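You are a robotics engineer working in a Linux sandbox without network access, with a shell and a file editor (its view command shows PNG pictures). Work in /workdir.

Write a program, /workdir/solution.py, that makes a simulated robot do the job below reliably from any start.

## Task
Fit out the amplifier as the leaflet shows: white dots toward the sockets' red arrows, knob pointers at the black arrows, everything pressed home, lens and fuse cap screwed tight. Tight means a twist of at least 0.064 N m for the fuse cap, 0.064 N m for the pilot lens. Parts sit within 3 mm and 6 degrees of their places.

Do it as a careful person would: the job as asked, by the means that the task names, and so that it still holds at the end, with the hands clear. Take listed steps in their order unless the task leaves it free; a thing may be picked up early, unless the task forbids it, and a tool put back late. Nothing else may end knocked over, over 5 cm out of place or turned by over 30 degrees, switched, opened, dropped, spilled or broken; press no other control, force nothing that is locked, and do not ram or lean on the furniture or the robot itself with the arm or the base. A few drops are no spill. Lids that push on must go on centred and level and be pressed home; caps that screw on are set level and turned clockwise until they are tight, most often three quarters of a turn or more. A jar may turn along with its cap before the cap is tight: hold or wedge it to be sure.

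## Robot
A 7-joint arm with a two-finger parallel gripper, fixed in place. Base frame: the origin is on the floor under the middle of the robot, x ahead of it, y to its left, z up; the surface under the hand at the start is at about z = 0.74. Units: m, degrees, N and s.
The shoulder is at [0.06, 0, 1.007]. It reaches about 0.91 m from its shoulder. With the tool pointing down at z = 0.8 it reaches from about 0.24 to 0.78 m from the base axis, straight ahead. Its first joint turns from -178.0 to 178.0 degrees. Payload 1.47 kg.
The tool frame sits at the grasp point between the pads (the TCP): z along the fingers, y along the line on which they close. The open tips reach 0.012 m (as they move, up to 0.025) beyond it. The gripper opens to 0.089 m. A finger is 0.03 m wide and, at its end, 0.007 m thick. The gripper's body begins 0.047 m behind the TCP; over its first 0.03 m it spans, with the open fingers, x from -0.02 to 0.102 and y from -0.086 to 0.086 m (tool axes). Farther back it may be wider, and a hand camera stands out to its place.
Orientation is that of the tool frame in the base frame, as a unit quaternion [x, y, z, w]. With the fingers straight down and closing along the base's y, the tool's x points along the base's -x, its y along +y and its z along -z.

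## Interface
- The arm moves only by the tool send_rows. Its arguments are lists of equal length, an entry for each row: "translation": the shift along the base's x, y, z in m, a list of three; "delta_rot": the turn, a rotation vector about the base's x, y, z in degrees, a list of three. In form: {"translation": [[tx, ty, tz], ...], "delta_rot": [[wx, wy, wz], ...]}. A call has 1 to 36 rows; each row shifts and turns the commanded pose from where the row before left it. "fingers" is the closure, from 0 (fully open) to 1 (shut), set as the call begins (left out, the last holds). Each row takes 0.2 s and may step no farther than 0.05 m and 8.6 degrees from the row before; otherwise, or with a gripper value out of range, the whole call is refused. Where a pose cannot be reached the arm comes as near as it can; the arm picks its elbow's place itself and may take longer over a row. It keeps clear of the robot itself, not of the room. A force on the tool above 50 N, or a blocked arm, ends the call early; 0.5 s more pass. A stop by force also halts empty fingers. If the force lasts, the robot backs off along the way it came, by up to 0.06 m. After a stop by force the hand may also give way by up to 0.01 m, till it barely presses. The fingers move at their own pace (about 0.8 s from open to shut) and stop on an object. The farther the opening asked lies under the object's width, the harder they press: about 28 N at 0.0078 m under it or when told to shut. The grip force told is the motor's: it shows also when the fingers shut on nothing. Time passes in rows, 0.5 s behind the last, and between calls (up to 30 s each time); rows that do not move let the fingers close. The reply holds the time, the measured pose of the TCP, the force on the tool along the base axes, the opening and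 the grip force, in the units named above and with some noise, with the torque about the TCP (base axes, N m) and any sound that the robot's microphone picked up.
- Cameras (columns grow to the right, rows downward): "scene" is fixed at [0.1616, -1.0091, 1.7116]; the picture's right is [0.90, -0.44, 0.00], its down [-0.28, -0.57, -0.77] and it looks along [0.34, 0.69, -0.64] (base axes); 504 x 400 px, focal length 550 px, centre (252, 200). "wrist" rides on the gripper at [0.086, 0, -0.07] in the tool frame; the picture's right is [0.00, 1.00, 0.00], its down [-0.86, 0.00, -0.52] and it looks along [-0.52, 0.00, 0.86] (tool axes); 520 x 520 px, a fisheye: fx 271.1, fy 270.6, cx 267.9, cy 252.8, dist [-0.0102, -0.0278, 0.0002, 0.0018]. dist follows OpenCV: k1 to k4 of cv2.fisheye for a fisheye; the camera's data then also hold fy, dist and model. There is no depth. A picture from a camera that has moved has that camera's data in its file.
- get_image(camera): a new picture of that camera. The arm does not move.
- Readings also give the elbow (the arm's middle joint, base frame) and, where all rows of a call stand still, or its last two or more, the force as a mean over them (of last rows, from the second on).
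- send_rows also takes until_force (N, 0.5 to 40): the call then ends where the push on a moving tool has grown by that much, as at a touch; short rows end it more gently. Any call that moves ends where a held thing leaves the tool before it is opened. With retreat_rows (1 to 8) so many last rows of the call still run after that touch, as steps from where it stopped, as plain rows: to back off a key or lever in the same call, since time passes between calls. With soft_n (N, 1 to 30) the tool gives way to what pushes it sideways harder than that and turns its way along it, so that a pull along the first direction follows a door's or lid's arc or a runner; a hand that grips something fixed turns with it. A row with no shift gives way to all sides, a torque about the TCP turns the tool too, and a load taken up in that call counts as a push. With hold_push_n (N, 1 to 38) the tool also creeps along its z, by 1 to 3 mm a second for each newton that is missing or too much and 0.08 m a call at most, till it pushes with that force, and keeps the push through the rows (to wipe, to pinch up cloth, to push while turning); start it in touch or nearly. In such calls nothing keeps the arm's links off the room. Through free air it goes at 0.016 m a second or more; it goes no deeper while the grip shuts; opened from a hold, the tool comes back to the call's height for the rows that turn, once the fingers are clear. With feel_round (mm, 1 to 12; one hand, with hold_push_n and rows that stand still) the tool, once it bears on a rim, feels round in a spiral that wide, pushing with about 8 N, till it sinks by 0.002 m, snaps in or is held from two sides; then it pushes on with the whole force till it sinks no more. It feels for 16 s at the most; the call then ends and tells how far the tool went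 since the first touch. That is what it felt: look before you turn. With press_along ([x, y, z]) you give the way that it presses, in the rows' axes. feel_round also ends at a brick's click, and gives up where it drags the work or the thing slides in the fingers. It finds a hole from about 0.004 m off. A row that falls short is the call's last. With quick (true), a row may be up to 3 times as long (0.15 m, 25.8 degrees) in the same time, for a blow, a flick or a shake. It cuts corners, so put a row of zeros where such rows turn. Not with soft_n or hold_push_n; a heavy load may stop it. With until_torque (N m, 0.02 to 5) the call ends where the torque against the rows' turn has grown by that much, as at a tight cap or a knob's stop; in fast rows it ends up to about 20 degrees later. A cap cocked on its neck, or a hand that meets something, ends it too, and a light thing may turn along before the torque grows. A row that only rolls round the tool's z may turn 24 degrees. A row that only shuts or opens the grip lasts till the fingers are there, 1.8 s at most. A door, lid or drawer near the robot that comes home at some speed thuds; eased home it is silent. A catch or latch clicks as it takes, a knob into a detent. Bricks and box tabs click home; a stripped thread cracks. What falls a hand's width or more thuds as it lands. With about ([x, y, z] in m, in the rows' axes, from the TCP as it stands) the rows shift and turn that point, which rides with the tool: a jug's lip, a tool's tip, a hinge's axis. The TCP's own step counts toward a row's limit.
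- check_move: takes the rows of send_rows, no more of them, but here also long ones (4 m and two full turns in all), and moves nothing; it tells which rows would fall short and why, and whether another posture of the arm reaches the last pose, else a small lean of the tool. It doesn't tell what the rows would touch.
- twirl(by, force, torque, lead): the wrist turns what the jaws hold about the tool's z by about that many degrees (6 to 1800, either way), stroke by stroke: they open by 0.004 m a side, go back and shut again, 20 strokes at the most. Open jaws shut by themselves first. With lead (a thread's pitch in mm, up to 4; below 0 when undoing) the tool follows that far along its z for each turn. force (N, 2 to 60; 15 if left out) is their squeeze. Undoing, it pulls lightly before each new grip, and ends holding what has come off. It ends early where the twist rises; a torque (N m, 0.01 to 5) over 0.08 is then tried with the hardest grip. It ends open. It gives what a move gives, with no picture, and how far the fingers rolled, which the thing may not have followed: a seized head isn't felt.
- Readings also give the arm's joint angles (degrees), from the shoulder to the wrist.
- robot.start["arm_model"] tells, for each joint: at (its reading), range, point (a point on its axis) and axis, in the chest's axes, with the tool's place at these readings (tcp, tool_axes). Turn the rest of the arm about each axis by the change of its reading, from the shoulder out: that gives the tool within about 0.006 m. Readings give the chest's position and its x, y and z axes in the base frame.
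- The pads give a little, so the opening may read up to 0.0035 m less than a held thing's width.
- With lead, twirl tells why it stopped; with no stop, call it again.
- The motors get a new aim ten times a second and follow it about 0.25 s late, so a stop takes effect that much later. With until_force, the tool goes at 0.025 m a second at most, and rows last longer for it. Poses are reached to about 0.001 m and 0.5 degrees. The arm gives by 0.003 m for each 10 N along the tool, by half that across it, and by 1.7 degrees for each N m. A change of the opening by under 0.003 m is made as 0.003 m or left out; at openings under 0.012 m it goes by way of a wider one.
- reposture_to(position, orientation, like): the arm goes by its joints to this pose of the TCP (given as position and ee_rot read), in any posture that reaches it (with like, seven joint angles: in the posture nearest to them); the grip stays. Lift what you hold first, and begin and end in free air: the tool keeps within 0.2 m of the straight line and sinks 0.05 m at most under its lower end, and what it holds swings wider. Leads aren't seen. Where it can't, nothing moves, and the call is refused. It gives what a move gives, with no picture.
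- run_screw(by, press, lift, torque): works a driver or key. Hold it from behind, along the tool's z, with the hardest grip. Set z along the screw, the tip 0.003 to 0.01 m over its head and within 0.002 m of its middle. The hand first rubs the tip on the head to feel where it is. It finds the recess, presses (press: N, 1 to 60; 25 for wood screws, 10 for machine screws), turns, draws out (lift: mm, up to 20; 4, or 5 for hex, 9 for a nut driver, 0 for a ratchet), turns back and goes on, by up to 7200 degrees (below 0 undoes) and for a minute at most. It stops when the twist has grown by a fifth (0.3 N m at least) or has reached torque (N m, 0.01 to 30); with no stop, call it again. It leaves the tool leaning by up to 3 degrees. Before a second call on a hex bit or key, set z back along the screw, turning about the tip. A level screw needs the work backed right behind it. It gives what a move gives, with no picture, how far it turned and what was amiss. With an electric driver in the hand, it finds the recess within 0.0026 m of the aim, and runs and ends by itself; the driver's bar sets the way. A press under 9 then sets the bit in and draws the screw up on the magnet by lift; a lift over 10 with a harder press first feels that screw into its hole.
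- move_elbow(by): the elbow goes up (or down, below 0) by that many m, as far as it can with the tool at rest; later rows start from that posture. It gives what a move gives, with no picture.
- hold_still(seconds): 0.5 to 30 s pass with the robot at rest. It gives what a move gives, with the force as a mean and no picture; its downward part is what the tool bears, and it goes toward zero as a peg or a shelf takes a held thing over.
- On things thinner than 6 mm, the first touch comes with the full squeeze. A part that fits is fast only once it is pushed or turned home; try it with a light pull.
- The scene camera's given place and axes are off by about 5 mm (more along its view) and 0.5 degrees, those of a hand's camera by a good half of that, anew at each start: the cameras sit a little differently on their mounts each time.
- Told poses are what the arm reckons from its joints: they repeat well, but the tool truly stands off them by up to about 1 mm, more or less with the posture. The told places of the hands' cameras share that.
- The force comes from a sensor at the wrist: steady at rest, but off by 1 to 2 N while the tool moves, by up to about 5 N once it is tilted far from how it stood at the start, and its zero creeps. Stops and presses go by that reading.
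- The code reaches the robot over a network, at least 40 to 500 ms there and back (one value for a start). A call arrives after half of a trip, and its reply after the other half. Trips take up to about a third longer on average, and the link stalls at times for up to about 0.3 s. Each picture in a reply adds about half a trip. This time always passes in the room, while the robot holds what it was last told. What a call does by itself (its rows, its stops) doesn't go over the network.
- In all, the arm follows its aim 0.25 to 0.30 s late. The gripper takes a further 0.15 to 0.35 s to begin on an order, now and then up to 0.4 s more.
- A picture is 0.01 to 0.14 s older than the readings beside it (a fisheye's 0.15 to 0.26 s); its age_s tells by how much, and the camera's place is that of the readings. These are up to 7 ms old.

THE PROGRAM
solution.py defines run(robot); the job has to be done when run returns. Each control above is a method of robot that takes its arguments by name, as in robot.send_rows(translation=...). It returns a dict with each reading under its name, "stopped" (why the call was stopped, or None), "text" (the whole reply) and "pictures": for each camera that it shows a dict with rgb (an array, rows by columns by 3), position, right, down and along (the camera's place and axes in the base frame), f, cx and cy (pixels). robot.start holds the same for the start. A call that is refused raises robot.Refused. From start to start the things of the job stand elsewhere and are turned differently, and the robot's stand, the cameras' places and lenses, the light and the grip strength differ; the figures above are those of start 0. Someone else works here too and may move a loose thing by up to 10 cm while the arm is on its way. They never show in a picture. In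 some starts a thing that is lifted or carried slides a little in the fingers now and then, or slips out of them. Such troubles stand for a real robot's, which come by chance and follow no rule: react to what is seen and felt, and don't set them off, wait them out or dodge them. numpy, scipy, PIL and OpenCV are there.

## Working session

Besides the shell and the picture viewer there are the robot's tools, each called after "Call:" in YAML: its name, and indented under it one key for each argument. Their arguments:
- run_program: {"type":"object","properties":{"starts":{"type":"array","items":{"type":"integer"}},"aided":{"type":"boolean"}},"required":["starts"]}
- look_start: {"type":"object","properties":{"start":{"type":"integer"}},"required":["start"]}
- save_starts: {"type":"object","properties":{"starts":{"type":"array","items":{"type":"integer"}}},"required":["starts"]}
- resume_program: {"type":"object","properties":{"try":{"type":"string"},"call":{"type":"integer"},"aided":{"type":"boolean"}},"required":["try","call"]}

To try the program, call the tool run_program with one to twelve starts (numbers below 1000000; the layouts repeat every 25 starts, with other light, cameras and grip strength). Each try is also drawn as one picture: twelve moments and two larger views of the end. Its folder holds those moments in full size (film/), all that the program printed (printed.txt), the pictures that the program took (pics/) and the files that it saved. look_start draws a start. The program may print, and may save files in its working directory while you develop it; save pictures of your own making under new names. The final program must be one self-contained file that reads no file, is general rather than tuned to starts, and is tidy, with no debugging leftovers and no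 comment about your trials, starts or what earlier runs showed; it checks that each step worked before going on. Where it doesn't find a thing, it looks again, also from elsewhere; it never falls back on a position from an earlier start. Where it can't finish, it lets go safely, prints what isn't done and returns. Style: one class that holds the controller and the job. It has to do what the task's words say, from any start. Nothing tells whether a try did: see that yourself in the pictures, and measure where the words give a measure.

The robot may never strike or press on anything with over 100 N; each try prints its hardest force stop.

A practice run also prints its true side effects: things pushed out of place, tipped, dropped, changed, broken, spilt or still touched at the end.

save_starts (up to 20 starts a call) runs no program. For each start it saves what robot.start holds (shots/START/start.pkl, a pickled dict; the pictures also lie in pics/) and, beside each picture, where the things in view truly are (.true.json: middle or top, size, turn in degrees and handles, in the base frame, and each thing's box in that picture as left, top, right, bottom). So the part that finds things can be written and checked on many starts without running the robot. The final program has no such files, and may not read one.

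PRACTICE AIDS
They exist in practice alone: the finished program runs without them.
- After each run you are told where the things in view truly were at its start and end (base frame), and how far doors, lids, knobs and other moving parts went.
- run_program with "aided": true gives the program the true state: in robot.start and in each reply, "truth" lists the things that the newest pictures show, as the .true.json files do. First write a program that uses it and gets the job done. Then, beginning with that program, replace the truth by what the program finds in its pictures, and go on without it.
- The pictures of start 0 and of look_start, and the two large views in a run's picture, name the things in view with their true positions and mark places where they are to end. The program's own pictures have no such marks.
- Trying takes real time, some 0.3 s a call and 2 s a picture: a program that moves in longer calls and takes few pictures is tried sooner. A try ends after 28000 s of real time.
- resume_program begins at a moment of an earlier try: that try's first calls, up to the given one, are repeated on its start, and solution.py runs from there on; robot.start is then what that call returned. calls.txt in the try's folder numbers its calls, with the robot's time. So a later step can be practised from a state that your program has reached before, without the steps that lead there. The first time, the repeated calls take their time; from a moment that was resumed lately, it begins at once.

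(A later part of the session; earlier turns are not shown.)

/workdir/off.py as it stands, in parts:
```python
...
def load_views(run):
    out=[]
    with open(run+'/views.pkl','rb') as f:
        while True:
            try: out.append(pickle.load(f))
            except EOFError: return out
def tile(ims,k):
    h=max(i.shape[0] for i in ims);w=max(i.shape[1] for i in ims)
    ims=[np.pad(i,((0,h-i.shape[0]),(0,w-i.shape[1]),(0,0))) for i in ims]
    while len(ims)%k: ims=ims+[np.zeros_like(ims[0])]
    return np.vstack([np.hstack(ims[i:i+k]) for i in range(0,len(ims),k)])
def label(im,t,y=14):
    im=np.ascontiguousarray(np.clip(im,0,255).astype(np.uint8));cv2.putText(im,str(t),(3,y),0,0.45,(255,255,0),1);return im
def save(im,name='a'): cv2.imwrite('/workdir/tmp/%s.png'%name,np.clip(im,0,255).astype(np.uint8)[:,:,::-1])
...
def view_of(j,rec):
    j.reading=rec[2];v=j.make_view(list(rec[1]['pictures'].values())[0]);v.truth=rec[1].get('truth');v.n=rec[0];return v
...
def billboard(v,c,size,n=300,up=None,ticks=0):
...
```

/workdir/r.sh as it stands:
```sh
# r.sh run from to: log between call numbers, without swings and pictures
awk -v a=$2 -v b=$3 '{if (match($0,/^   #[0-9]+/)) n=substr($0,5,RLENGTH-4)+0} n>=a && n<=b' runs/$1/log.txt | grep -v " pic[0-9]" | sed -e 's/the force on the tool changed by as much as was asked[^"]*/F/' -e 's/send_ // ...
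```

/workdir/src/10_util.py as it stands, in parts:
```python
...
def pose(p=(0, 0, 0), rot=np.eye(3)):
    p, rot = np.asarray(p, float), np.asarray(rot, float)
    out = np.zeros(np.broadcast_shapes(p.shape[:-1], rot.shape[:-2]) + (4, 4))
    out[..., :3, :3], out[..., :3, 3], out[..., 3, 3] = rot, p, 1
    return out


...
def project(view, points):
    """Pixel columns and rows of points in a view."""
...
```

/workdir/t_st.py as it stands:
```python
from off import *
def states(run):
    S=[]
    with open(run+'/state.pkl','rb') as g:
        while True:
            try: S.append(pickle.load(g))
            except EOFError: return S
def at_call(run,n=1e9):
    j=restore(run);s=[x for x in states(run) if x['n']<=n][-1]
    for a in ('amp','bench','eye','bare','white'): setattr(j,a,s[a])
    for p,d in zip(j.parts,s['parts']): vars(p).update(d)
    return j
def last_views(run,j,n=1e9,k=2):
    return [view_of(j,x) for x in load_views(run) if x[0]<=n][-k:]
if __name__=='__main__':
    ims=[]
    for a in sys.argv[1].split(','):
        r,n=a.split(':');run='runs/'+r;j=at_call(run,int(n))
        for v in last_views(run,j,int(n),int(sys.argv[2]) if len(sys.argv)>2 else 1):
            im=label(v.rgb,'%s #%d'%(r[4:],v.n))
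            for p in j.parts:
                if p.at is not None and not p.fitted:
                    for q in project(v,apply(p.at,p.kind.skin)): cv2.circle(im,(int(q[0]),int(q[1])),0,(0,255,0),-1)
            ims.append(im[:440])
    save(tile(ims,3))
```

View /workdir/tmp/a.png

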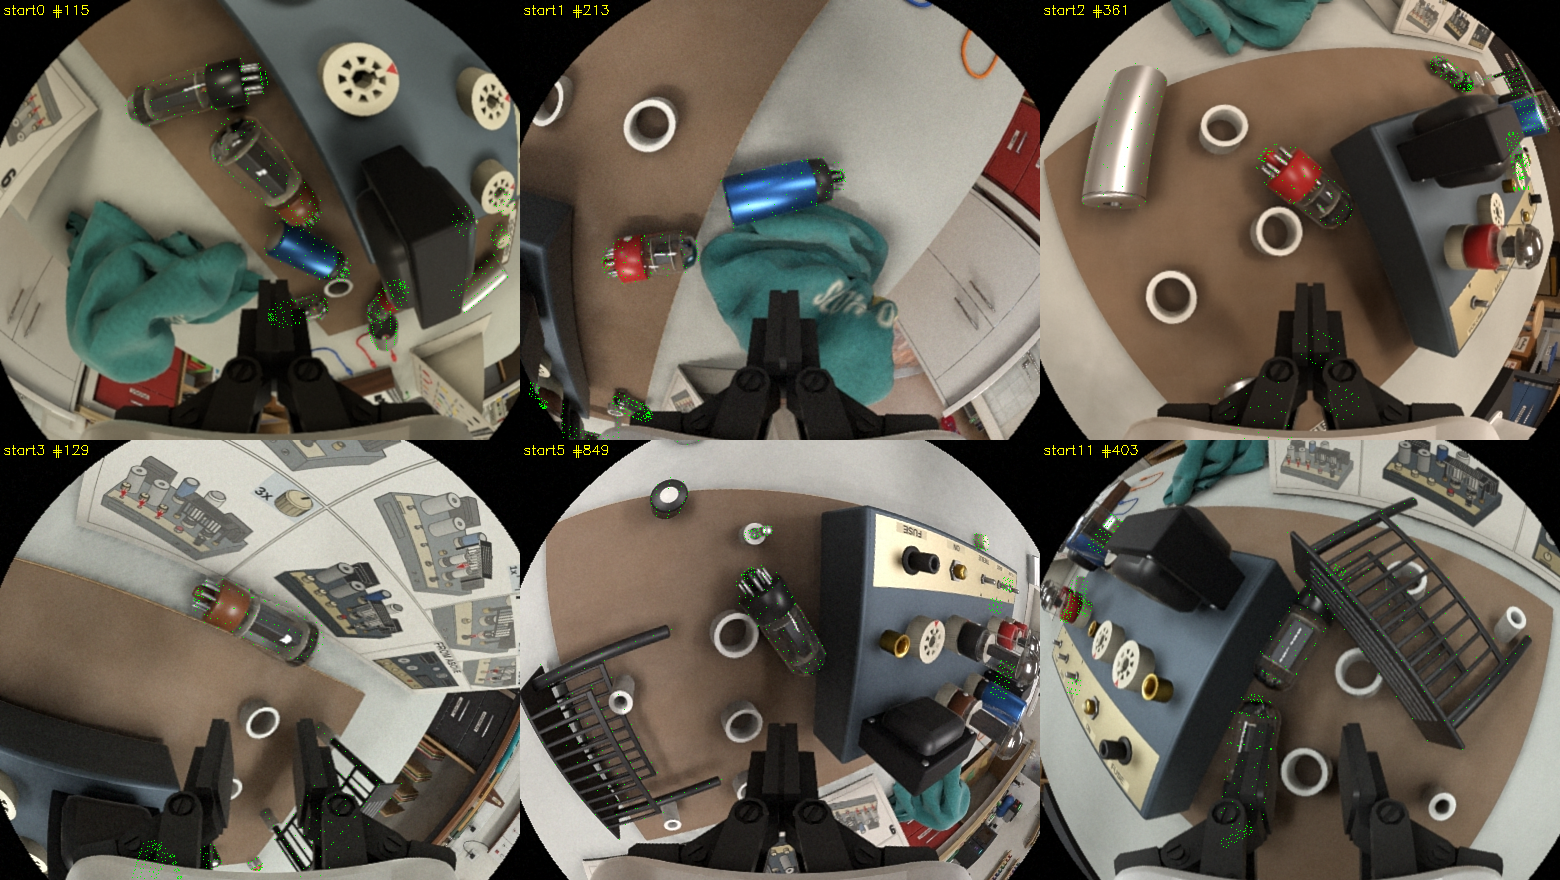

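```bash
cd /workdir && python3 - <<'E'
import json,glob
T=json.load(open('shots/11/pics/000_scene.true.json')) if glob.glob('shots/11/pics/000_scene.true.json') else None
for t in T['things']:
    if any(k in t['name'] for k in ('power','guard','lens','shield')): print({k:v for k,v in t.items() if k!='box'})
E
cat exp/$(ls exp | grep -i sur | head -1) 2>/dev/null; ls exp; sh r.sh 023_start3 40 75 XX 150 | tail -24
```

```text
{'name': 'power valve', 'centre': [0.634, -0.199, 0.763], 'size': [0.031, 0.031, 0.09], 'yaw': 84.0, 'tilt': 91, 'foot_top_z': [0.742, 0.784]}
{'name': 'power valve', 'centre': [0.537, -0.212, 0.763], 'size': [0.031, 0.031, 0.09], 'yaw': 109.0, 'tilt': 91, 'foot_top_z': [0.741, 0.786]}
{'name': 'valve shield', 'centre': [0.559, 0.247, 0.768], 'size': [0.039, 0.039, 0.078], 'yaw': 152.0, 'tilt': 90, 'foot_top_z': [0.745, 0.79]}
{'name': 'valve shield', 'centre': [0.694, 0.328, 0.767], 'size': [0.039, 0.039, 0.078], 'yaw': 76.0, 'tilt': 90, 'foot_top_z': [0.742, 0.793]}
{'name': 'valve guard', 'centre': [0.681, -0.268, 0.783], 'size': [0.136, 0.044, 0.101], 'yaw': -115.0, 'tilt': 82, 'foot_top_z': [0.737, 0.828]}
{'name': 'pilot lens', 'centre': [0.473, -0.368, 0.757], 'size': [0.021, 0.021, 0.019], 'yaw': 2.0, 'tilt': 0, 'foot_top_z': [0.748, 0.767]}

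def run(robot):
    r = Proxy(robot); j = AmplifierJob(r); r.job = j
    t = time.process_time()
    try:
        j.find_kit()
        log('KIT', j.amp[:3, 3], heading(j.amp[:, 0]), j.fit_info, time.process_time() - t)
        pickle.dump((j.amp, j.eye), open('cal.pkl', 'wb'))
        solids = j.solids() + placed(j.bench, [box(-500, 500, -600, 600, 600, 855)])
        things = {(th['name'], tuple(np.round(np.array(th['centre']) / 0.002))): th for th in robot.start['truth']}
        for x, y in ((-110, 0), (-110, 290), (160, 290), (170, 0), (150, -280), (-110, -280)):
            j.look(apply(j.bench, (x, y, BOARD)), 310, solids)
            for th in r.truth: things[(th['name'], tuple(np.round(np.array(th['centre']) / 0.002)))] = th
        log('SURVEYED', time.process_time() - t)
        todo = [th for th in things.values() if 'size' in th and max(th['size']) < 0.15 and any(k in th['name'] for k in ('valve', 'capacitor', 'lens', 'knob', 'fuse'))]
        todo.sort(key=lambda th: th['centre'][1])
        pickle.dump(todo, open('todo.pkl', 'wb'))
        for th in todo:
            if 'cartridge' in th['name']: continue
            log('PART', th['name'], th['centre'])
            p = 1000 * np.array(th['centre'])
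            v = j.look(p, 190, solids)
            if max(th['size']) > 0.05 or 'lens' in th['name']: j.look(p, 190, solids, apart_from=[v])
    except Exception:
        log(traceback.format_exc()); print(traceback.format_exc()[-300:])
    log('CPU', time.process_time() - t)
full.py
h1.py
m1.py
m2.py
m3.py
m4.py
m5.py
m6.py
m7.py
survey.py
< locate . K[ 172.7 -112.6 766.4] tilt 85 head 33.7 q0.72 TRUE d[-1.3 -1.4 -1.5] tilt 86 yaw 136.0 ft [0.739, 0.792] 
< plan_hop hop(8.4/0.0 rest) lean 24>19 end K[-255. -255. 758.] pitch 104 
> take rectifier hop(8.4/0.0 rest) call 51
 #52 t93 K[140. -99.6 877.3] F[ 0.3 0.1 -0.2] w45.2/0 g 
 #53 t94 swing K[ 147. -102. 942.] q[-25 52 0 50 17 64 57] dq0 
 #54 t97 swing K[170. -95. 832.] q[-22 54 0 66 11 36 -61] dq0 
< confirm q0.68 off 0.9 
 #57 t102 K[190. -96.2 786.3] F[ 0.5 -0.3 0.2] w45.2/0 u7 
 #58 t103 K[190.8 -96.8 786.3] F[ 0.3 0. -0.1] w38.0/24 g 
 #59 t105 K[190.5 -96.6 826.8] F[ 0.2 0.2 -0.8] w38.0/24 u15 
 #60 t107 swing K[ 208. -103. 968.] q[-21 51 0 55 10 41 -59] dq0 ['stopped: the held thing left the tool; the commanded pose is now the measured one']
! lower a move was stopped: the held thing left the tool; the commanded pose is now the measured one
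! push_on a move was stopped: the held thing left the tool; the commanded pose is now the measured one
> recover call 60
 #62 t110 K[ 207.7 -103. 997.2] F[ 0.7 0. -0.1] w28.4/0 u15 
 #63 t112 swing K[-86. -54. 927.] q[ -32 12 0 110 19 60 -102] dq0 
MOVED rectifier valve [ 206.4 -182.9 757. ] tilt 86 yaw 8.0 call 65
< check_chassis [ 614.6 -169.8 1. ] -0.06 
> push_on rectifier [ 62. -32. 805.5] 13 7 call 65
 #66 t115 swing K[ 140. -124. 924.] q[-25 46 0 63 9 51 -29] dq0 
 #67 t116 swing K[ 131. -120. 862.] q[-25 51 0 63 9 50 -29] dq1 
 #70 t119 swing K[146. -98. 925.] q[-17 42 -1 74 -24 40 -32] dq1 
 #71 t120 swing K[137. -95. 862.] q[-17 46 -1 75 -24 40 -32] dq1 
 #74 t123 swing K[ 153. -153. 856.] q[-24 62 -1 45 -1 56 6] dq1 
```

```bash
cd /workdir && F='s/the force on the tool changed by as much as was asked[^"]*/F/;s/send_ //;s/  */ /g'; for r in 022_start13 023_start5 023_start4; do echo "== $r"; grep -B12 -m1 -E "slipped|left the tool" runs/$r/log.txt | grep -v "pic[0-9]" | sed -e "$F" | cut -c1-150; done; echo; grep -E "^(< locate|> make_room|> nudge|< plan_nudge|> take|< confirm|!|MOVED)" runs/023_start5/log.txt | sed -n '8,40p' | cut -c1-140
```

```text
== 022_start13
MOVED plug-in capacitor [-195.1 -345.5 755.9] tilt 90 yaw 150.0 call 131
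 #132 t266 swing K[-139. -365. 846.] q[-41 41 -1 77 7 88 106] dq1 
< locate . K[-195.1 -345.8 755.7] tilt 90 head -123.6 q0.79 TRUE d[0. 0.4 0.1] tilt 90 yaw 150.0 ft [0.733, 0.779] 
< plan_hop hop(4.4/0.0 final) lean 60>30 end K[ 60. -225. 789.] pitch 30 cpu2
> take capacitor hop(4.4/0.0 rest) call 134
 #135 t278 swing K[-222. -419. 837.] q[ -71 43 3 88 41 90 -146] dq3 
 #136 t279 swing K[-228. -403. 796.] q[ -69 48 1 88 42 91 -147] dq1 
< confirm q0.69 off 0.9 
 #139 t284 K[-207.1 -366.5 770.5] F[-0.3 0.1 -0.1] w41.3/0 {'until_force': 7} 
 #140 t286 K[-207.1 -366.4 770.3] F[-0.3 -0.1 0. ] w32.5/23 {'fingers': 0.733} 
 #141 t288 K[-206.9 -366.1 799.5] F[-0.6 0.4 -0.4] w20.5/0 {'until_force': 15} ['stopped in row 6: the held thing left the tool; the commanded pose is
== 023_start5
 #140 t274 swing K[ 30. 273. 871.] q[ 28 24 1 103 -16 47 -111] dq1 
< locate . K[ 20.7 277.8 763.7] tilt 90 head 169.0 q0.86 TRUE d[-0.9 -0.6 0.8] tilt 90 yaw -179.0 ft [0.746, 0.783] cpu3
< plan_hop hop(6.7/0.0 final) lean 21>75 end K[ -10. -225. 789.] pitch 75 cpu2
> take capacitor hop(6.7/0.0 rest) call 142
 #143 t283 K[ 29.5 272.7 871. ] F[0.3 0.5 0.3] w40.7/0 {'fingers': 0.542} 
 #144 t286 swing K[ 3. 314. 828.] q[ 36 30 1 102 -29 48 -34] dq1 
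< confirm q0.69 off 0.9 
 #147 t291 K[ 15.8 301. 781.3] F[-0.9 0.2 1.9] w40.7/0 {'until_force': 7} 
 #148 t293 K[ 15.7 301.1 781.4] F[-0.3 0.6 0.4] w32.8/28 {'fingers': 0.733} 
 #149 t294 K[ 15.6 301.5 805.7] F[-0.1 0.3 0.4] w21.6/0 {'until_force': 15} ['stopped in row 5: the held thing left the tool; the commanded pose is no
== 023_start4
< locate . K[-255.1 -255.8 754.4] tilt 91 head -0.3 q0.62 TRUE d[-1. 0.4 -0.1] tilt 91 yaw -90.0 ft [0.736, 0.774] 
< plan_hop hop(4.1/0.0 final) lean 60>30 end K[ -10. -225. 794.] pitch 30 
> take power valve hop(4.1/0.0 rest) call 532
 #533 t1103 swing K[-202. -267. 841.] q[-40 70 -4 40 -36 112 138] dq4 
 #534 t1104 swing K[-214. -256. 794.] q[-40 75 -5 39 -35 113 137] dq5 
< confirm q0.67 off 0.5 
 #537 t1110 K[-259.1 -256. 768.8] F[0.1 1.3 0.6] w37.5/0 {'until_force': 7} 
 #538 t1111 K[-258.9 -256.1 769.1] F[0.1 1.2 1. ] w30.5/24 {'fingers': 0.769} 
 #539 t1114 K[-258.7 -256.2 809.4] F[0.3 1.5 0.1] w30.5/25 {'until_force': 15} 
 REFUSED reposture_to it found no way there; nothing moved
 #540 t1116 swing K[-150. -237. 820.] q[-47 54 -2 58 -7 92 105] dq5 ['stopped: the held thing left the tool; the commanded pose is now the measured on

MOVED rectifier valve [ 60.7 224.3 798.6] tilt 0 yaw 172.0 call 87
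< locate . K[ 60.  225.2 798.5] tilt 0 head 0.0 q0.57 TRUE d[ 0.7 -0.8  0.1] tilt 0 yaw 172.0 ft [0.749, 0.849] cpu3
> take rectifier hop(0.5/0.2 final) call 100
< confirm  q0.71 off 0.2 
MOVED rectifier valve [ 61.4 -32.7 854.6] tilt 0 yaw -88.0 call 135
< locate . K[ 20.7 277.8 763.7] tilt 90 head 169.0 q0.86 TRUE d[-0.9 -0.6  0.8] tilt 90 yaw -179.0 ft [0.746, 0.783] cpu3
> take capacitor hop(6.7/0.0 rest) call 142
< confirm  q0.69 off 0.9 
! take the capacitor slipped out of the fingers
! push_on the capacitor slipped out of the fingers
MOVED plug-in capacitor [ 25.8 278.2 763.6] tilt 90 yaw 2.0 call 155
< locate . K[ 27.3 279.3 763.7] tilt 90 head -178.6 q0.85 TRUE d[-1.5 -1.  -0.2] tilt 90 yaw 2.0 ft [0.745, 0.784] cpu3
> make_room capacitor call 162
< locate . K[ 84.3 261.3 763.5] tilt 90 head 157.5 q0.78 TRUE d[ 0.5 -1.  -0.9] tilt 92 yaw 65.0 ft [0.74, 0.786] cpu3
> take preamp valve hop(6.1/0.0 rest) call 169
< confirm  q0.82 off 0.1 
MOVED preamp valve [134.8 225.2 783.6] tilt 0 yaw 177.0 call 187
< locate . K[ 27.3 279.5 763.9] tilt 90 head -88.3 q0.86 TRUE d[-1.4 -1.1 -0.3] tilt 90 yaw 2.0 ft [0.745, 0.784] cpu3
> take capacitor hop(7.8/0.0 rest) call 190
< confirm  q0.73 off 1.1 
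! take the fingers met something on their way to the capacitor
! push_on the fingers met something on their way to the capacitor
< locate . K[ 27.2 279.3 763.9] tilt 90 head -87.7 q0.86 TRUE d[-1.4 -1.3 -0.3] tilt 90 yaw 2.0 ft [0.745, 0.784] cpu4
> take capacitor hop(9.4/0.0 rest) call 211
< confirm  q0.74 off 1.2 
! take the fingers met something on their way to the capacitor
! push_on the fingers met something on their way to the capacitor
< locate . K[ 26.7 279.1 763.8] tilt 90 head -82.0 q0.85 TRUE d[-1.2 -1.1 -0.2] tilt 90 yaw 2.0 ft [0.745, 0.784] cpu3
> take capacitor hop(10.3/0.0 rest) call 231
< confirm  q0.68 off 1.0 
MOVED plug-in capacitor [ 59.4 225.  788.6] tilt 0 yaw 132.0 call 248
< locate . K[ 59.7 224.8 789. ] tilt 0 head 0.0 q0.67 TRUE d[-0.3  0.2 -0.4] tilt 0 yaw 132.0 ft [0.749, 0.829] cpu3
> take capacitor hop(0.7/0.2 final) call 262
```

```bash
cd /workdir && for s in 4 8; do echo "== $s"; grep -E "^(< locate|> make_room|> nudge|< plan_nudge|> take|< confirm|!|MOVED|< survey|> push_on)" runs/023_start$s/log.txt | grep -v "^! \(push_on\|take\)" | awk '/guard|shield/{f=1} f' | sed -n '2,200p' | awk '/guard/&&!/survey/{g=1} g' | cut -c1-135 | head -48; done
```

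```text
== 4
! confirm the guard has been moved
! make_room the guard has been moved
> push_on power valve [ -8.  -46.  805.5] 13 7 call 378
< locate . K[  14.  -275.9  762.4] tilt 91 head -178.6 q0.81 TRUE d[-0.6  0.5 -0.1] tilt 91 yaw -67.0 ft [0.744, 0.782] cpu3
> make_room power valve call 384
< locate . K[  74.6 -305.2  798.5] tilt 0 head 0.2 q0.78 TRUE d[-1.3 -0.4 -1.1] tilt 0 yaw 0.0 ft [0.748, 0.849] cpu2
> take guard hop(2.2/0.0 rest) call 393
! confirm the guard has been moved
! make_room the guard has been moved
> push_on power valve [ -8.  -46.  805.5] 13 7 call 402
< locate . K[-122.5 -254.4  759.5] tilt 99 head 24.0 q0.72 TRUE d[ 0.3 -0.5  0.8] tilt 100 yaw -108.0 ft [0.735, 0.787] 
> take power valve hop(4.4/0.0 rest) call 408
< confirm  q0.69 off 0.8 
MOVED power valve [ 60.2 225.5 793.4] tilt 0 yaw 61.0 call 427
MOVED fuse cap [ -80.3 -313.1  759.4] tilt 0 yaw -86.0 call 427
< locate . K[ 60.  224.9 794. ] tilt 0 head 0.0 q0.64 TRUE d[ 0.2  0.7 -0.6] tilt 0 yaw 61.0 ft [0.749, 0.839] cpu3
> take power valve hop(0.4/0.1 final) call 439
< confirm  q0.61 off 2.4 
MOVED power valve [ -8.5 -46.3 849.4] tilt 0 yaw -90.0 call 474
> push_on power valve [  -8.  -100.   805.5] 13 7 call 474
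< locate . K[  14.6 -275.3  762.6] tilt 90 head -155.7 q0.76 TRUE d[-0.8 -0.1 -0.2] tilt 91 yaw -67.0 ft [0.744, 0.782] cpu3
> make_room power valve call 482
< locate . K[  74.9 -305.2  798.5] tilt 0 head 0.2 q0.80 TRUE d[-1.3 -0.4 -1.1] tilt 0 yaw 0.0 ft [0.748, 0.849] cpu2
> take guard hop(2.6/0.0 rest) call 490
< confirm  q0.92 off 4.7 
MOVED valve guard [-195.2   30.3  806.4] tilt 89 yaw -90.0 call 510
< locate . K[  14.3 -274.7  762.5] tilt 91 head -155.7 q0.77 TRUE d[-0.5 -0.7 -0.1] tilt 91 yaw -67.0 ft [0.744, 0.782] 
> take power valve hop(8.1/0.0 rest) call 513
< confirm  q0.77 off 1.0 
MOVED power valve [-256.2 -255.5  754.4] tilt 91 yaw -90.0 call 529
< locate . K[-255.1 -255.8  754.4] tilt 91 head -0.3 q0.62 TRUE d[-1.   0.4 -0.1] tilt 91 yaw -90.0 ft [0.736, 0.774] 
> take power valve hop(4.1/0.0 rest) call 532
< confirm  q0.67 off 0.5 
! lower a move was stopped: the held thing left the tool; the commanded pose is now the measured one
! seat a move was stopped: the held thing left the tool; the commanded pose is now the measured one
MOVED power valve [-254.6  -90.5  754.4] tilt 91 yaw 116.0 call 547
> push_on power valve [  -8.  -100.   805.5] 13 7 call 547
< locate . K[-253.3  -90.1  755. ] tilt 91 head -154.7 q0.65 TRUE d[-1.3 -0.9 -0.6] tilt 91 yaw 116.0 ft [0.733, 0.777] cpu3
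> take power valve hop(4.9/0.0 rest) call 561
< confirm  q0.72 off 1.2 
MOVED power valve [ -11.  -226.7  793.4] tilt 0 yaw 87.0 call 583
< locate . K[  -9.9 -225.5  794. ] tilt 0 head 0.0 q0.68 TRUE d[-1.  -1.1 -0.6] tilt 0 yaw 87.0 ft [0.749, 0.839] 
> take power valve hop(0.6/0.1 final) call 593
< confirm  q0.59 off 0.9 
MOVED power valve [  -8.6 -100.7  849.4] tilt 0 yaw -92.0 call 622
> push_on shield [ -8. 125. 805.] 72 8 call 622
< locate . K[ -0.1 320.8 767.5] tilt 90 head 142.2 q0.87 TRUE d[-2.  -0.  -0.2] tilt 90 yaw -126.0 ft [0.746, 0.789] 
> take shield hop(2.6/0.0 rest) call 633
== 8
! confirm the guard has been moved
! make_room the guard has been moved
> push_on power valve [ -8.  -46.  805.5] 13 7 call 406
< locate . K[  89.6 -221.   762.8] tilt 90 head -90.9 q0.73 TRUE d[ 1.1 -2.5  0.1] tilt 91 yaw 171.0 ft [0.745, 0.782] cpu2
> make_room power valve call 413
< locate . K[  75.2 -305.   798.5] tilt 0 head -0.1 q0.68 TRUE d[ 0.7 -0.6 -0.6] tilt 0 yaw 0.0 ft [0.748, 0.849] cpu3
> take guard hop(2.9/0.0 rest) call 421
! confirm the guard has been moved
! make_room the guard has been moved
> push_on power valve [ -8.  -46.  805.5] 13 7 call 430
< locate . K[-123.3 -294.8  759.8] tilt 99 head -33.2 q0.75 TRUE d[ 1.1 -1.2  1.1] tilt 101 yaw -155.0 ft [0.734, 0.788] cpu2
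> take power valve hop(5.1/0.0 rest) call 436
< confirm  q0.72 off 0.2 
MOVED power valve [ 59.4 224.4 793.9] tilt 0 yaw 75.0 call 460
< locate . K[ 60.  225.1 794. ] tilt 0 head 0.0 q0.63 TRUE d[-0.6 -0.6 -0.1] tilt 0 yaw 75.0 ft [0.749, 0.839] cpu2
> take power valve hop(0.5/0.3 final) call 469
< confirm  q0.68 off 1.6 
MOVED power valve [ -7.9 -46.7 849.9] tilt 0 yaw -91.0 call 498
> push_on power valve [  -8.  -100.   805.5] 13 7 call 498
< locate . K[  88.9 -223.1  762.5] tilt 91 head -95.4 q0.78 TRUE d[ 0.2 -0.5  0.4] tilt 91 yaw 172.0 ft [0.744, 0.782] cpu2
> make_room power valve call 506
< locate . K[  74.6 -305.   798.5] tilt 0 head -0.1 q0.68 TRUE d[ 0.7 -0.6 -0.6] tilt 0 yaw 0.0 ft [0.748, 0.849] cpu2
> take guard hop(3.6/0.0 rest) call 514
! confirm the guard has been moved
! make_room the guard has been moved
> push_on power valve [  -8.  -100.   805.5] 13 7 call 524
< locate . K[  90.4 -221.6  763.2] tilt 90 head -124.5 q0.77 TRUE d[-0.9 -1.9 -0.3] tilt 91 yaw 172.0 ft [0.744, 0.782] 
> take power valve hop(6.8/0.0 rest) call 532
< confirm  q0.69 off 0.6 
MOVED power valve [135.3 224.6 793.9] tilt 0 yaw 93.0 call 552
< locate . K[134.9 225.  794. ] tilt 0 head 0.0 q0.65 TRUE d[ 0.4 -0.5 -0.1] tilt 0 yaw 93.0 ft [0.749, 0.839] 
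> take power valve hop(0.6/0.3 final) call 562
< confirm  q0.66 off 0.6 
MOVED power valve [  -7.9 -100.8  849.9] tilt 0 yaw -90.0 call 592
> push_on shield [ -8. 125. 805.] 72 8 call 592
< locate . K[-36.2 329.5 767.5] tilt 90 head 167.5 q0.71 TRUE d[ 1.1 -0.7  0.3] tilt 90 yaw 78.0 ft [0.746, 0.789] 
> take shield hop(2.5/0.0 rest) call 602
< confirm  q0.76 off 0.7 
MOVED valve shield [-195.2  374.4  778.9] tilt 0 yaw -6.0 call 619
< locate . K[-195.4  375.7  779. ] tilt 0 head -0.0 q0.66 TRUE d[ 0.2 -1.3 -0.1] tilt 0 yaw -6.0 ft [0.74, 0.818] 
> take shield hop(0.2/0.1 final) call 627
< confirm  q0.73 off 1.1 
MOVED valve shield [ -8.6 123.8 842.9] tilt 0 yaw -68.0 call 662
> push_on shield [ -8.  62. 805.] 72 8 call 662
< locate . K[149.2 368.8 759.1] tilt 90 head 18.6 q0.53 TRUE d[ 1.7 -0.7 -0.2] tilt 90 yaw 90.0 ft [0.732, 0.787] 
> take shield hop(6.6/0.0 rest) call 672
< confirm  q0.69 off 0.6 
MOVED valve shield [-194.2  374.8  758.9] tilt 90 yaw 60.0 call 689
```

```bash
cd /workdir && for s in 4:690 8:689 9:400; do r=${s%:*}; echo "== $r"; sh r.sh 023_start$r ${s#*:} 2000 | grep -E "^(< locate|> make_room|> nudge|> take|< confirm|!|MOVED|< survey|< end_is)" | grep -v "^! \(push_on\|take\|screw_on\)" | grep -i "shi\|!\|end_is\|locate" | sed -e 's/gua\[[^]]*\]//;s/kno\[[^]]*\]//g;s/fus\[[^]]*\]//g;s/  */ /g' | cut -c1-125 | head -24; done
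```

```text
== 4
< locate . K[132.3 339. 767.5] tilt 92 head -128.8 q0.79 TRUE d[-0.1 -0.6 -1.1] tilt 90 yaw 154.0 ft [0.745, 0.789] 
< end_is_closed False ratio 0.15 facing 0.79 
> take shield hop(2.9/0.0 rest) call 694
< locate . K[-195.5 -135.2 779. ] tilt 0 head 0.0 q0.32 TRUE d[0.7 0.3 0.4] tilt 178 yaw -127.0 ft [0.74, 0.819] 
< end_is_closed False ratio 0.06 facing 1.00 
> take shield hop(7.2/0.0 rest) call 719
! confirm the shield has been moved
< locate . K[-190.4 -131.5 779. ] tilt 0 head -0.0 q0.32 TRUE d[-4.4 -3.1 0.4] tilt 178 yaw -127.0 ft [0.74, 0.819] 
< end_is_closed False ratio 0.16 facing 1.00 
> take shield hop(7.1/0.0 rest) call 738
! confirm the shield has been moved
< locate . K[-192.5 -135.5 779. ] tilt 0 head -0.0 q0.31 TRUE d[-2.3 0.4 0.4] tilt 178 yaw -127.0 ft [0.74, 0.819] 
< end_is_closed False ratio 0.06 facing 1.00 
> take shield hop(8.1/0.0 rest) call 759
! confirm the shield has been moved
< survey shiNone len[ -72 -401] cpu10
< survey shiNone len[ -72 -401] cpu10
< survey shiNone len[ -72 -399] cpu10
< survey shiNone len[ -72 -399] cpu10
! locate the shield wasn't found
< survey shi[-193 -134] len[ -73 -400] cpu10
< locate . K[-192.4 -134.2 779. ] tilt 0 head -0.0 q0.31 TRUE d[-2.7 -0.4 0.4] tilt 178 yaw -127.0 ft [0.74, 0.819] cpu11
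< end_is_closed False ratio 0.06 facing 1.00 
> take shield hop(7.3/0.0 rest) call 880
== 8
MOVED valve shield [-194.2 374.8 758.9] tilt 90 yaw 60.0 call 689
< survey shi[ -65 -304] len[ -51 -362] cpu8
< survey shi[313 555] len[ -50 -361] cpu8
< survey shiNone len[ -50 -363] cpu10
< survey shiNone len[ -50 -362] cpu9
! locate the shield wasn't found
< survey shi[-195 375] len[ -51 -362] cpu9
< survey shi[ -65 -305] len[ -51 -361] cpu9
< survey shi[315 556] len[ -51 -361] cpu8
! locate no place for the camera
! locate no place for the camera
! locate no place for the camera
! locate no place for the camera
! locate no place for the camera
== 9
< locate . K[ -9.9 -224.9 794. ] tilt 0 head 0.0 q0.62 TRUE d[ 2.2 0.7 -2.4] tilt 0 yaw -80.0 ft [0.749, 0.839] cpu3
< locate . K[170.6 19.4 762.5] tilt 91 head 105.0 q0.72 TRUE d[ 1.1 2.1 -1.9] tilt 91 yaw 12.0 ft [0.744, 0.782] 
< locate . K[134.5 225.1 794. ] tilt 0 head 0.0 q0.73 TRUE d[ 1.4 0.3 -2.4] tilt 0 yaw 109.0 ft [0.749, 0.839] 
< locate . K[-69.2 311. 767. ] tilt 90 head -178.8 q0.74 TRUE d[-1.4 0.5 -1.4] tilt 90 yaw -88.0 ft [0.746, 0.789] cpu2
< end_is_closed True ratio 2.73 facing 0.77 
> take shield hop(3.3/0.0 rest) call 554
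MOVED valve shield [-193.8 -312. 776.6] tilt 0 yaw -128.0 call 572
< locate . K[-192.4 -311.9 779. ] tilt 0 head -105.0 q0.40 TRUE d[-1.4 -0.2 -2.4] tilt 0 yaw -128.0 ft [0.74, 0.818] 
< end_is_closed True ratio 9.82 facing 1.00 
> take shield hop(0.4/0.3 final) call 578
MOVED valve shield [ -7.8 125.8 840.6] tilt 0 yaw -113.0 call 605
< locate . K[ -6.4 291.1 766.8] tilt 90 head -19.1 q0.92 TRUE d[ 1.1 1.9 -1.2] tilt 90 yaw -21.0 ft [0.747, 0.788] cpu2
< end_is_closed False ratio 0.24 facing 0.79 
> take shield hop(2.3/0.0 rest) call 617
MOVED valve shield [-195.6 374.2 776.6] tilt 0 yaw 108.0 call 636
< survey shi[-204 410] len[ -43 -378] cpu9
< survey shi[-202 410] len[ -43 -379] cpu8
! locate the shield wasn't found
< survey shi[-196 373] len[ -44 -379] cpu8
< survey shi[-205 409] len[ -43 -379] cpu9
< survey shi[-204 410] len[ -44 -379] cpu8
! locate the shield wasn't found
< survey shi[-196 373] len[ -44 -380] cpu8
< survey shi[-203 409] len[ -43 -380] cpu9
```

```bash
cd /workdir && cat > t_crop.py <<'E'
from t_st import *
# t_crop run:from:to:name[:size] ... crops round the true places of things of that name
ims=[]
for a in sys.argv[1].split(','):
    r,n0,n1,name,*size=a.split(':');run='runs/'+r;j=at_call(run,int(n0))
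    for x in load_views(run):
        if int(n0)<=x[0]<=int(n1):
            v=view_of(j,x);T=[1000*np.array(t['centre']) for t in v.truth if name in t['name'] and np.linalg.norm(1000*np.array(t['centre'])[:2]-j.amp[:2,3])>150]
            if T:
                c=min(T,key=lambda c:np.linalg.norm(project(v,c)-260)+np.linalg.norm(c-v.pose[:3,3]))
                ims.append(label(billboard(v,c,int(size[0]) if size else 150,220),'%s #%d'%(r[9:],v.n)))
save(tile(ims[:21],7))
E
python3 t_crop.py 023_start4:680:725:shield,023_start8:684:700:shield,023_start9:630:645:shield
```

```text
(no output)
```

View /workdir/tmp/a.png

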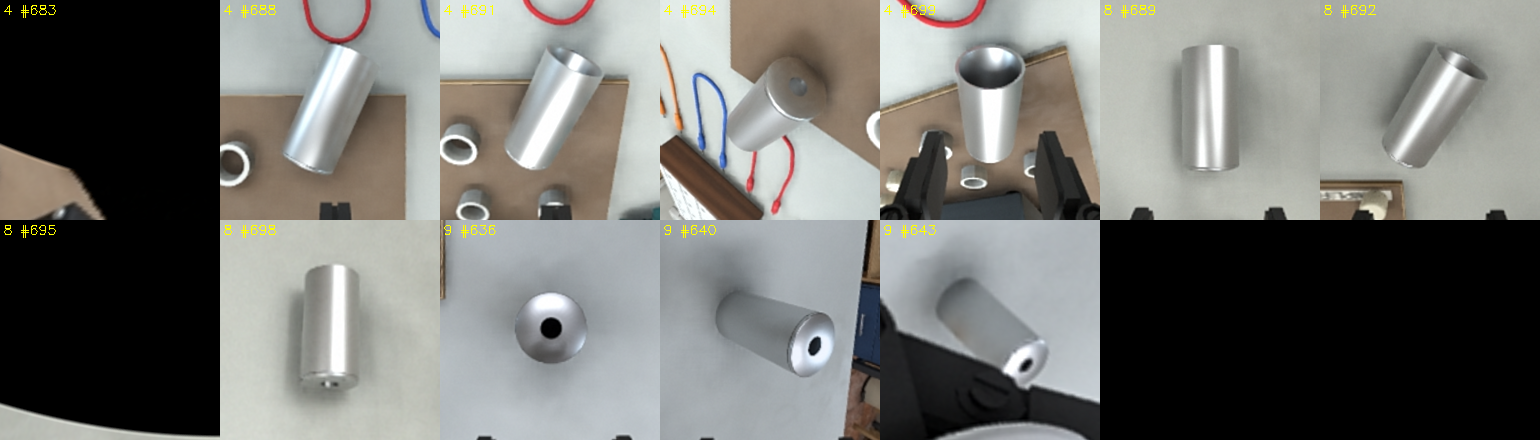

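```bash
cd /workdir && for r in 5 9; do echo "== $r"; n=$(grep -n -m1 "^! seat the" runs/023_start$r/log.txt | cut -d: -f1); head -$n runs/023_start$r/log.txt | tac | awk '{print} /^< locate/{exit}' | tac | grep -v "swing\|pic[0-9]" | sed -e 's/the force on the tool changed by as much as was asked[^"]*/F/;s/send_ //;s/  */ /g' | cut -c1-120 | awk '/^ #/{if (++k>12) next} 1'; done; echo; for r in 5 6 8; do grep -B14 -A14 "^! confirm the preamp" runs/023_start$r/log.txt | grep "^< locate\|MOVED\|^! confirm" | cut -c1-130; done; echo; grep -A400 -m1 "^> screw_on" runs/023_start9/log.txt | grep -E "^(< locate|> take|< confirm|! locate|MOVED|< survey|< plan_)" | sed -e 's/kno\[[^]]*\]//g;s/  */ /g' | cut -c1-130 | head -24
```

```text
== 5
< locate . K[ 59.7 224.8 789. ] tilt 0 head 0.0 q0.67 TRUE d[-0.3 0.2 -0.4] tilt 0 yaw 132.0 ft [0.749, 0.829] cpu3
< dot_in None from -161 c0.00 z10.0 
< dot_in 48.8 from -1 c0.40 z18.4 
< dot_in 41.6 from 49 c1.29 z18.8 
< find_dot K[ 59.7 224.8 789. ] tilt 0 head 41.6 q0.67 TRUE d[-0.3 0.2 -0.4] tilt 0 yaw 132.0 ft [0.749, 0.829] 
< plan_fit hop(0.7/0.2 final) lean 0>0 end K[ 62. 32. 846.] pitch 0 
> take capacitor hop(0.7/0.2 final) call 262
< confirm q0.70 off 0.7 
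 #267 t516 K[ 59.9 224.5 811.3] F[ 0.8 1. -0.3] w40.5/0 {'until_force': 7} 
 #268 t518 K[ 59.8 224.5 811.4] F[ 0.6 0.8 -0.2] w32.8/22 {'fingers': 0.733} 
 #269 t520 K[ 59.4 224.7 851.5] F[ 0.5 1. -0.8] w32.8/22 {'until_force': 15} 
 #273 t528 K[ 62.4 32.8 909.9] F[0.5 0.6 0.8] w32.3/22 {'until_force': 5} ["stopped in row 2: F"]
< lower above 42.0 
 #275 t530 K[ 62. 32.6 909.9] F[1.7 1.5 2.5] w32.3/22 
 #276 t532 K[ 62.1 32.7 909.9] F[-0.2 0.7 7.3] w32.3/23 
 #277 t534 K[ 61.6 32.3 909.7] F[0.1 1.1 9.1] w32.3/22 
 #278 t535 K[ 61.6 32.3 909.7] F[-0.1 1.1 10.4] w32.3/23 
 #279 t536 K[ 60.8 31.4 909.4] F[ 0.6 0.6 -0.9] w32.3/22 
 #280 t539 K[ 62.1 34. 909.6] F[0.6 0.9 0. ] w32.3/22 {'until_force': 4} ["stopped in row 7: F"]
 #282 t542 K[ 62.2 34. 909.6] F[-0.3 0.9 2.7] w32.3/22 
 #283 t543 K[ 61.8 33.8 909.6] F[-0.2 1.4 6.2] w32.3/23 
! seat the capacitor didn't go into its place
== 9
< locate . K[ 74.3 338.5 766. ] tilt 69 head -54.8 q0.78 TRUE d[-0.9 2.4 -5.4] tilt 93 yaw 28.0 ft [0.743, 0.783] 
< plan_hop hop(5.2/0.0 final) lean 23>45 end K[135. 225. 784.] pitch 45 
> take preamp valve hop(5.2/0.0 rest) call 191
 #192 t396 K[ 60.3 282.7 851.9] F[-0.1 0.2 0.2] w35.9/0 {'fingers': 0.596} 
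< confirm q0.71 off 1.3 
 #196 t404 K[ 85. 329. 791.] F[-0.1 0.4 0.2] w35.9/0 {'until_force': 7} 
 #197 t406 K[ 85.1 328.6 790.7] F[-0.2 0.3 -0.1] w26.4/16 {'fingers': 0.787} 
 #198 t409 K[ 85.3 328.3 830.6] F[-0.1 0.2 -0.6] w26.4/16 {'until_force': 15} 
 #202 t420 K[130.9 242.3 823.5] F[ 0. -0.1 -0.6] w26.4/16 {'until_force': 5} 
 #203 t423 K[130.7 241.6 814.7] F[ 0.5 -0.5 -0.1] w26.4/17 {'until_force': 4} ["stopped in row 11: F"]
< lower above 8.1 
 #204 t425 K[130.6 243.5 818.8] F[ 0.5 -0.8 0.2] w26.4/17 {'until_force': 4} ["stopped in row 5: F"]
 #205 t428 K[131.4 240.3 814.1] F[ 0.1 -0.7 -0.1] w26.0/16 {'until_force': 4} ["stopped in row 12: F"]
 #206 t430 K[132.3 242.5 817.6] F[ 0.6 -0.7 0.4] w26.0/16 {'until_force': 4} ["stopped in row 6: F"]
 #207 t433 K[129.3 241.4 818.2] F[ 0.5 -1.1 -0.3] w26.0/16 {'until_force': 4} ["stopped in row 8: F"]
 #208 t435 K[129.1 246.4 818.3] F[ 0.1 0.1 -0.3] w26.0/16 {'until_force': 4} ["stopped in row 9: F"]
 #209 t439 K[132.5 237.9 812.9] F[ 1.1 -0.8 0.1] w26.0/16 {'until_force': 4} ["stopped in row 13: F"]
! seat the preamp valve didn't go into its place

! confirm the preamp valve has been moved
MOVED preamp valve [136.2 224.9 781.2] tilt 0 yaw -90.0 call 398
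< locate . K[134.6 224.9 784. ] tilt 0 head 0.0 q0.67 TRUE d[ 1.6 -0.  -2.8] tilt 0 yaw -90.0 ft [0.749, 0.819] 
! confirm the preamp valve has been moved
! confirm the preamp valve has been moved
< locate . K[ 59.9 300.  784. ] tilt 0 head 0.0 q0.74 TRUE d[ 0.2  0.4 -0.1] tilt 0 yaw 132.0 ft [0.749, 0.819] cpu2

< locate . K[ -41. -376.7 748.7] tilt 154 head -100.8 q0.50 TRUE d[ 1.9 -3.2 -2.1] tilt 166 yaw -132.0 ft [0.737, 0.762] 
< plan_hop hop(inf/0.0 final) lean 153>0 end K[-195. 375. 749.] pitch 0 cpu3
< plan_nudge [ -40.2 -378. 786.2] [-24.1 -14.3 0. ]
MOVED pilot lens [ -60. -392.9 747.6] tilt 180 yaw -133.0 call 1086
< locate . K[ -63.3 -393.1 749.3] tilt 161 head 58.7 q0.53 TRUE d[ 3.3 0.2 -1.8] tilt 180 yaw -133.0 ft [0.74, 0.759] 
< plan_hop hop(13.1/0.0 rest) lean 11>60 end K[-195. 375. 750.] pitch 149 cpu2
> take lens hop(13.1/0.0 rest) call 1089
< confirm q0.41 off 1.2 
MOVED pilot lens [-182.1 369.6 747.6] tilt 180 yaw 18.0 call 1108
< locate . K[-183.1 369.3 748.9] tilt 177 head 120.3 q0.59 TRUE d[ 1. 0.3 -1.3] tilt 180 yaw 18.0 ft [0.74, 0.759] 
< plan_hop hop(inf/0.0 final) lean 177>0 end K[-195. 375. 749.] pitch 0 cpu3
< plan_nudge [-183.3 369.2 786.7] [-11. 25.7 0. ]
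MOVED pilot lens [-191.2 391.6 747.6] tilt 180 yaw 18.0 call 1121
< locate . K[-193.1 391.7 749. ] tilt 173 head -59.3 q0.57 TRUE d[ 1.9 -0.2 -1.4] tilt 180 yaw 18.0 ft [0.74, 0.759] 
< plan_hop hop(inf/0.0 final) lean 173>0 end K[-195. 375. 749.] pitch 0 cpu3
< plan_nudge [-192.8 391.9 786.8] [-9.1 26.5 0. ]
MOVED pilot lens [-199.3 416.5 747.6] tilt 180 yaw 18.0 call 1134
< locate . K[-200.5 416.2 748.9] tilt 176 head -58.9 q0.58 TRUE d[ 1.2 0.4 -1.3] tilt 180 yaw 18.0 ft [0.74, 0.759] 
< plan_hop hop(inf/0.0 final) lean 176>0 end K[-195. 375. 749.] pitch 0 cpu2
< plan_nudge [-200.3 416.2 786.8] [-8.1 26.8 0. ]
MOVED pilot lens [-207.4 439.5 747.6] tilt 180 yaw 18.0 call 1147
< locate . K[-208.6 439.3 749. ] tilt 174 head 179.9 q0.57 TRUE d[ 1.2 0.2 -1.4] tilt 180 yaw 18.0 ft [0.74, 0.759] 
< plan_hop hop(inf/0.0 final) lean 174>0 end K[-195. 375. 749.] pitch 0 cpu3
< plan_nudge [-208.3 439.5 786.8] [-15.4 23.4 0. ]
```

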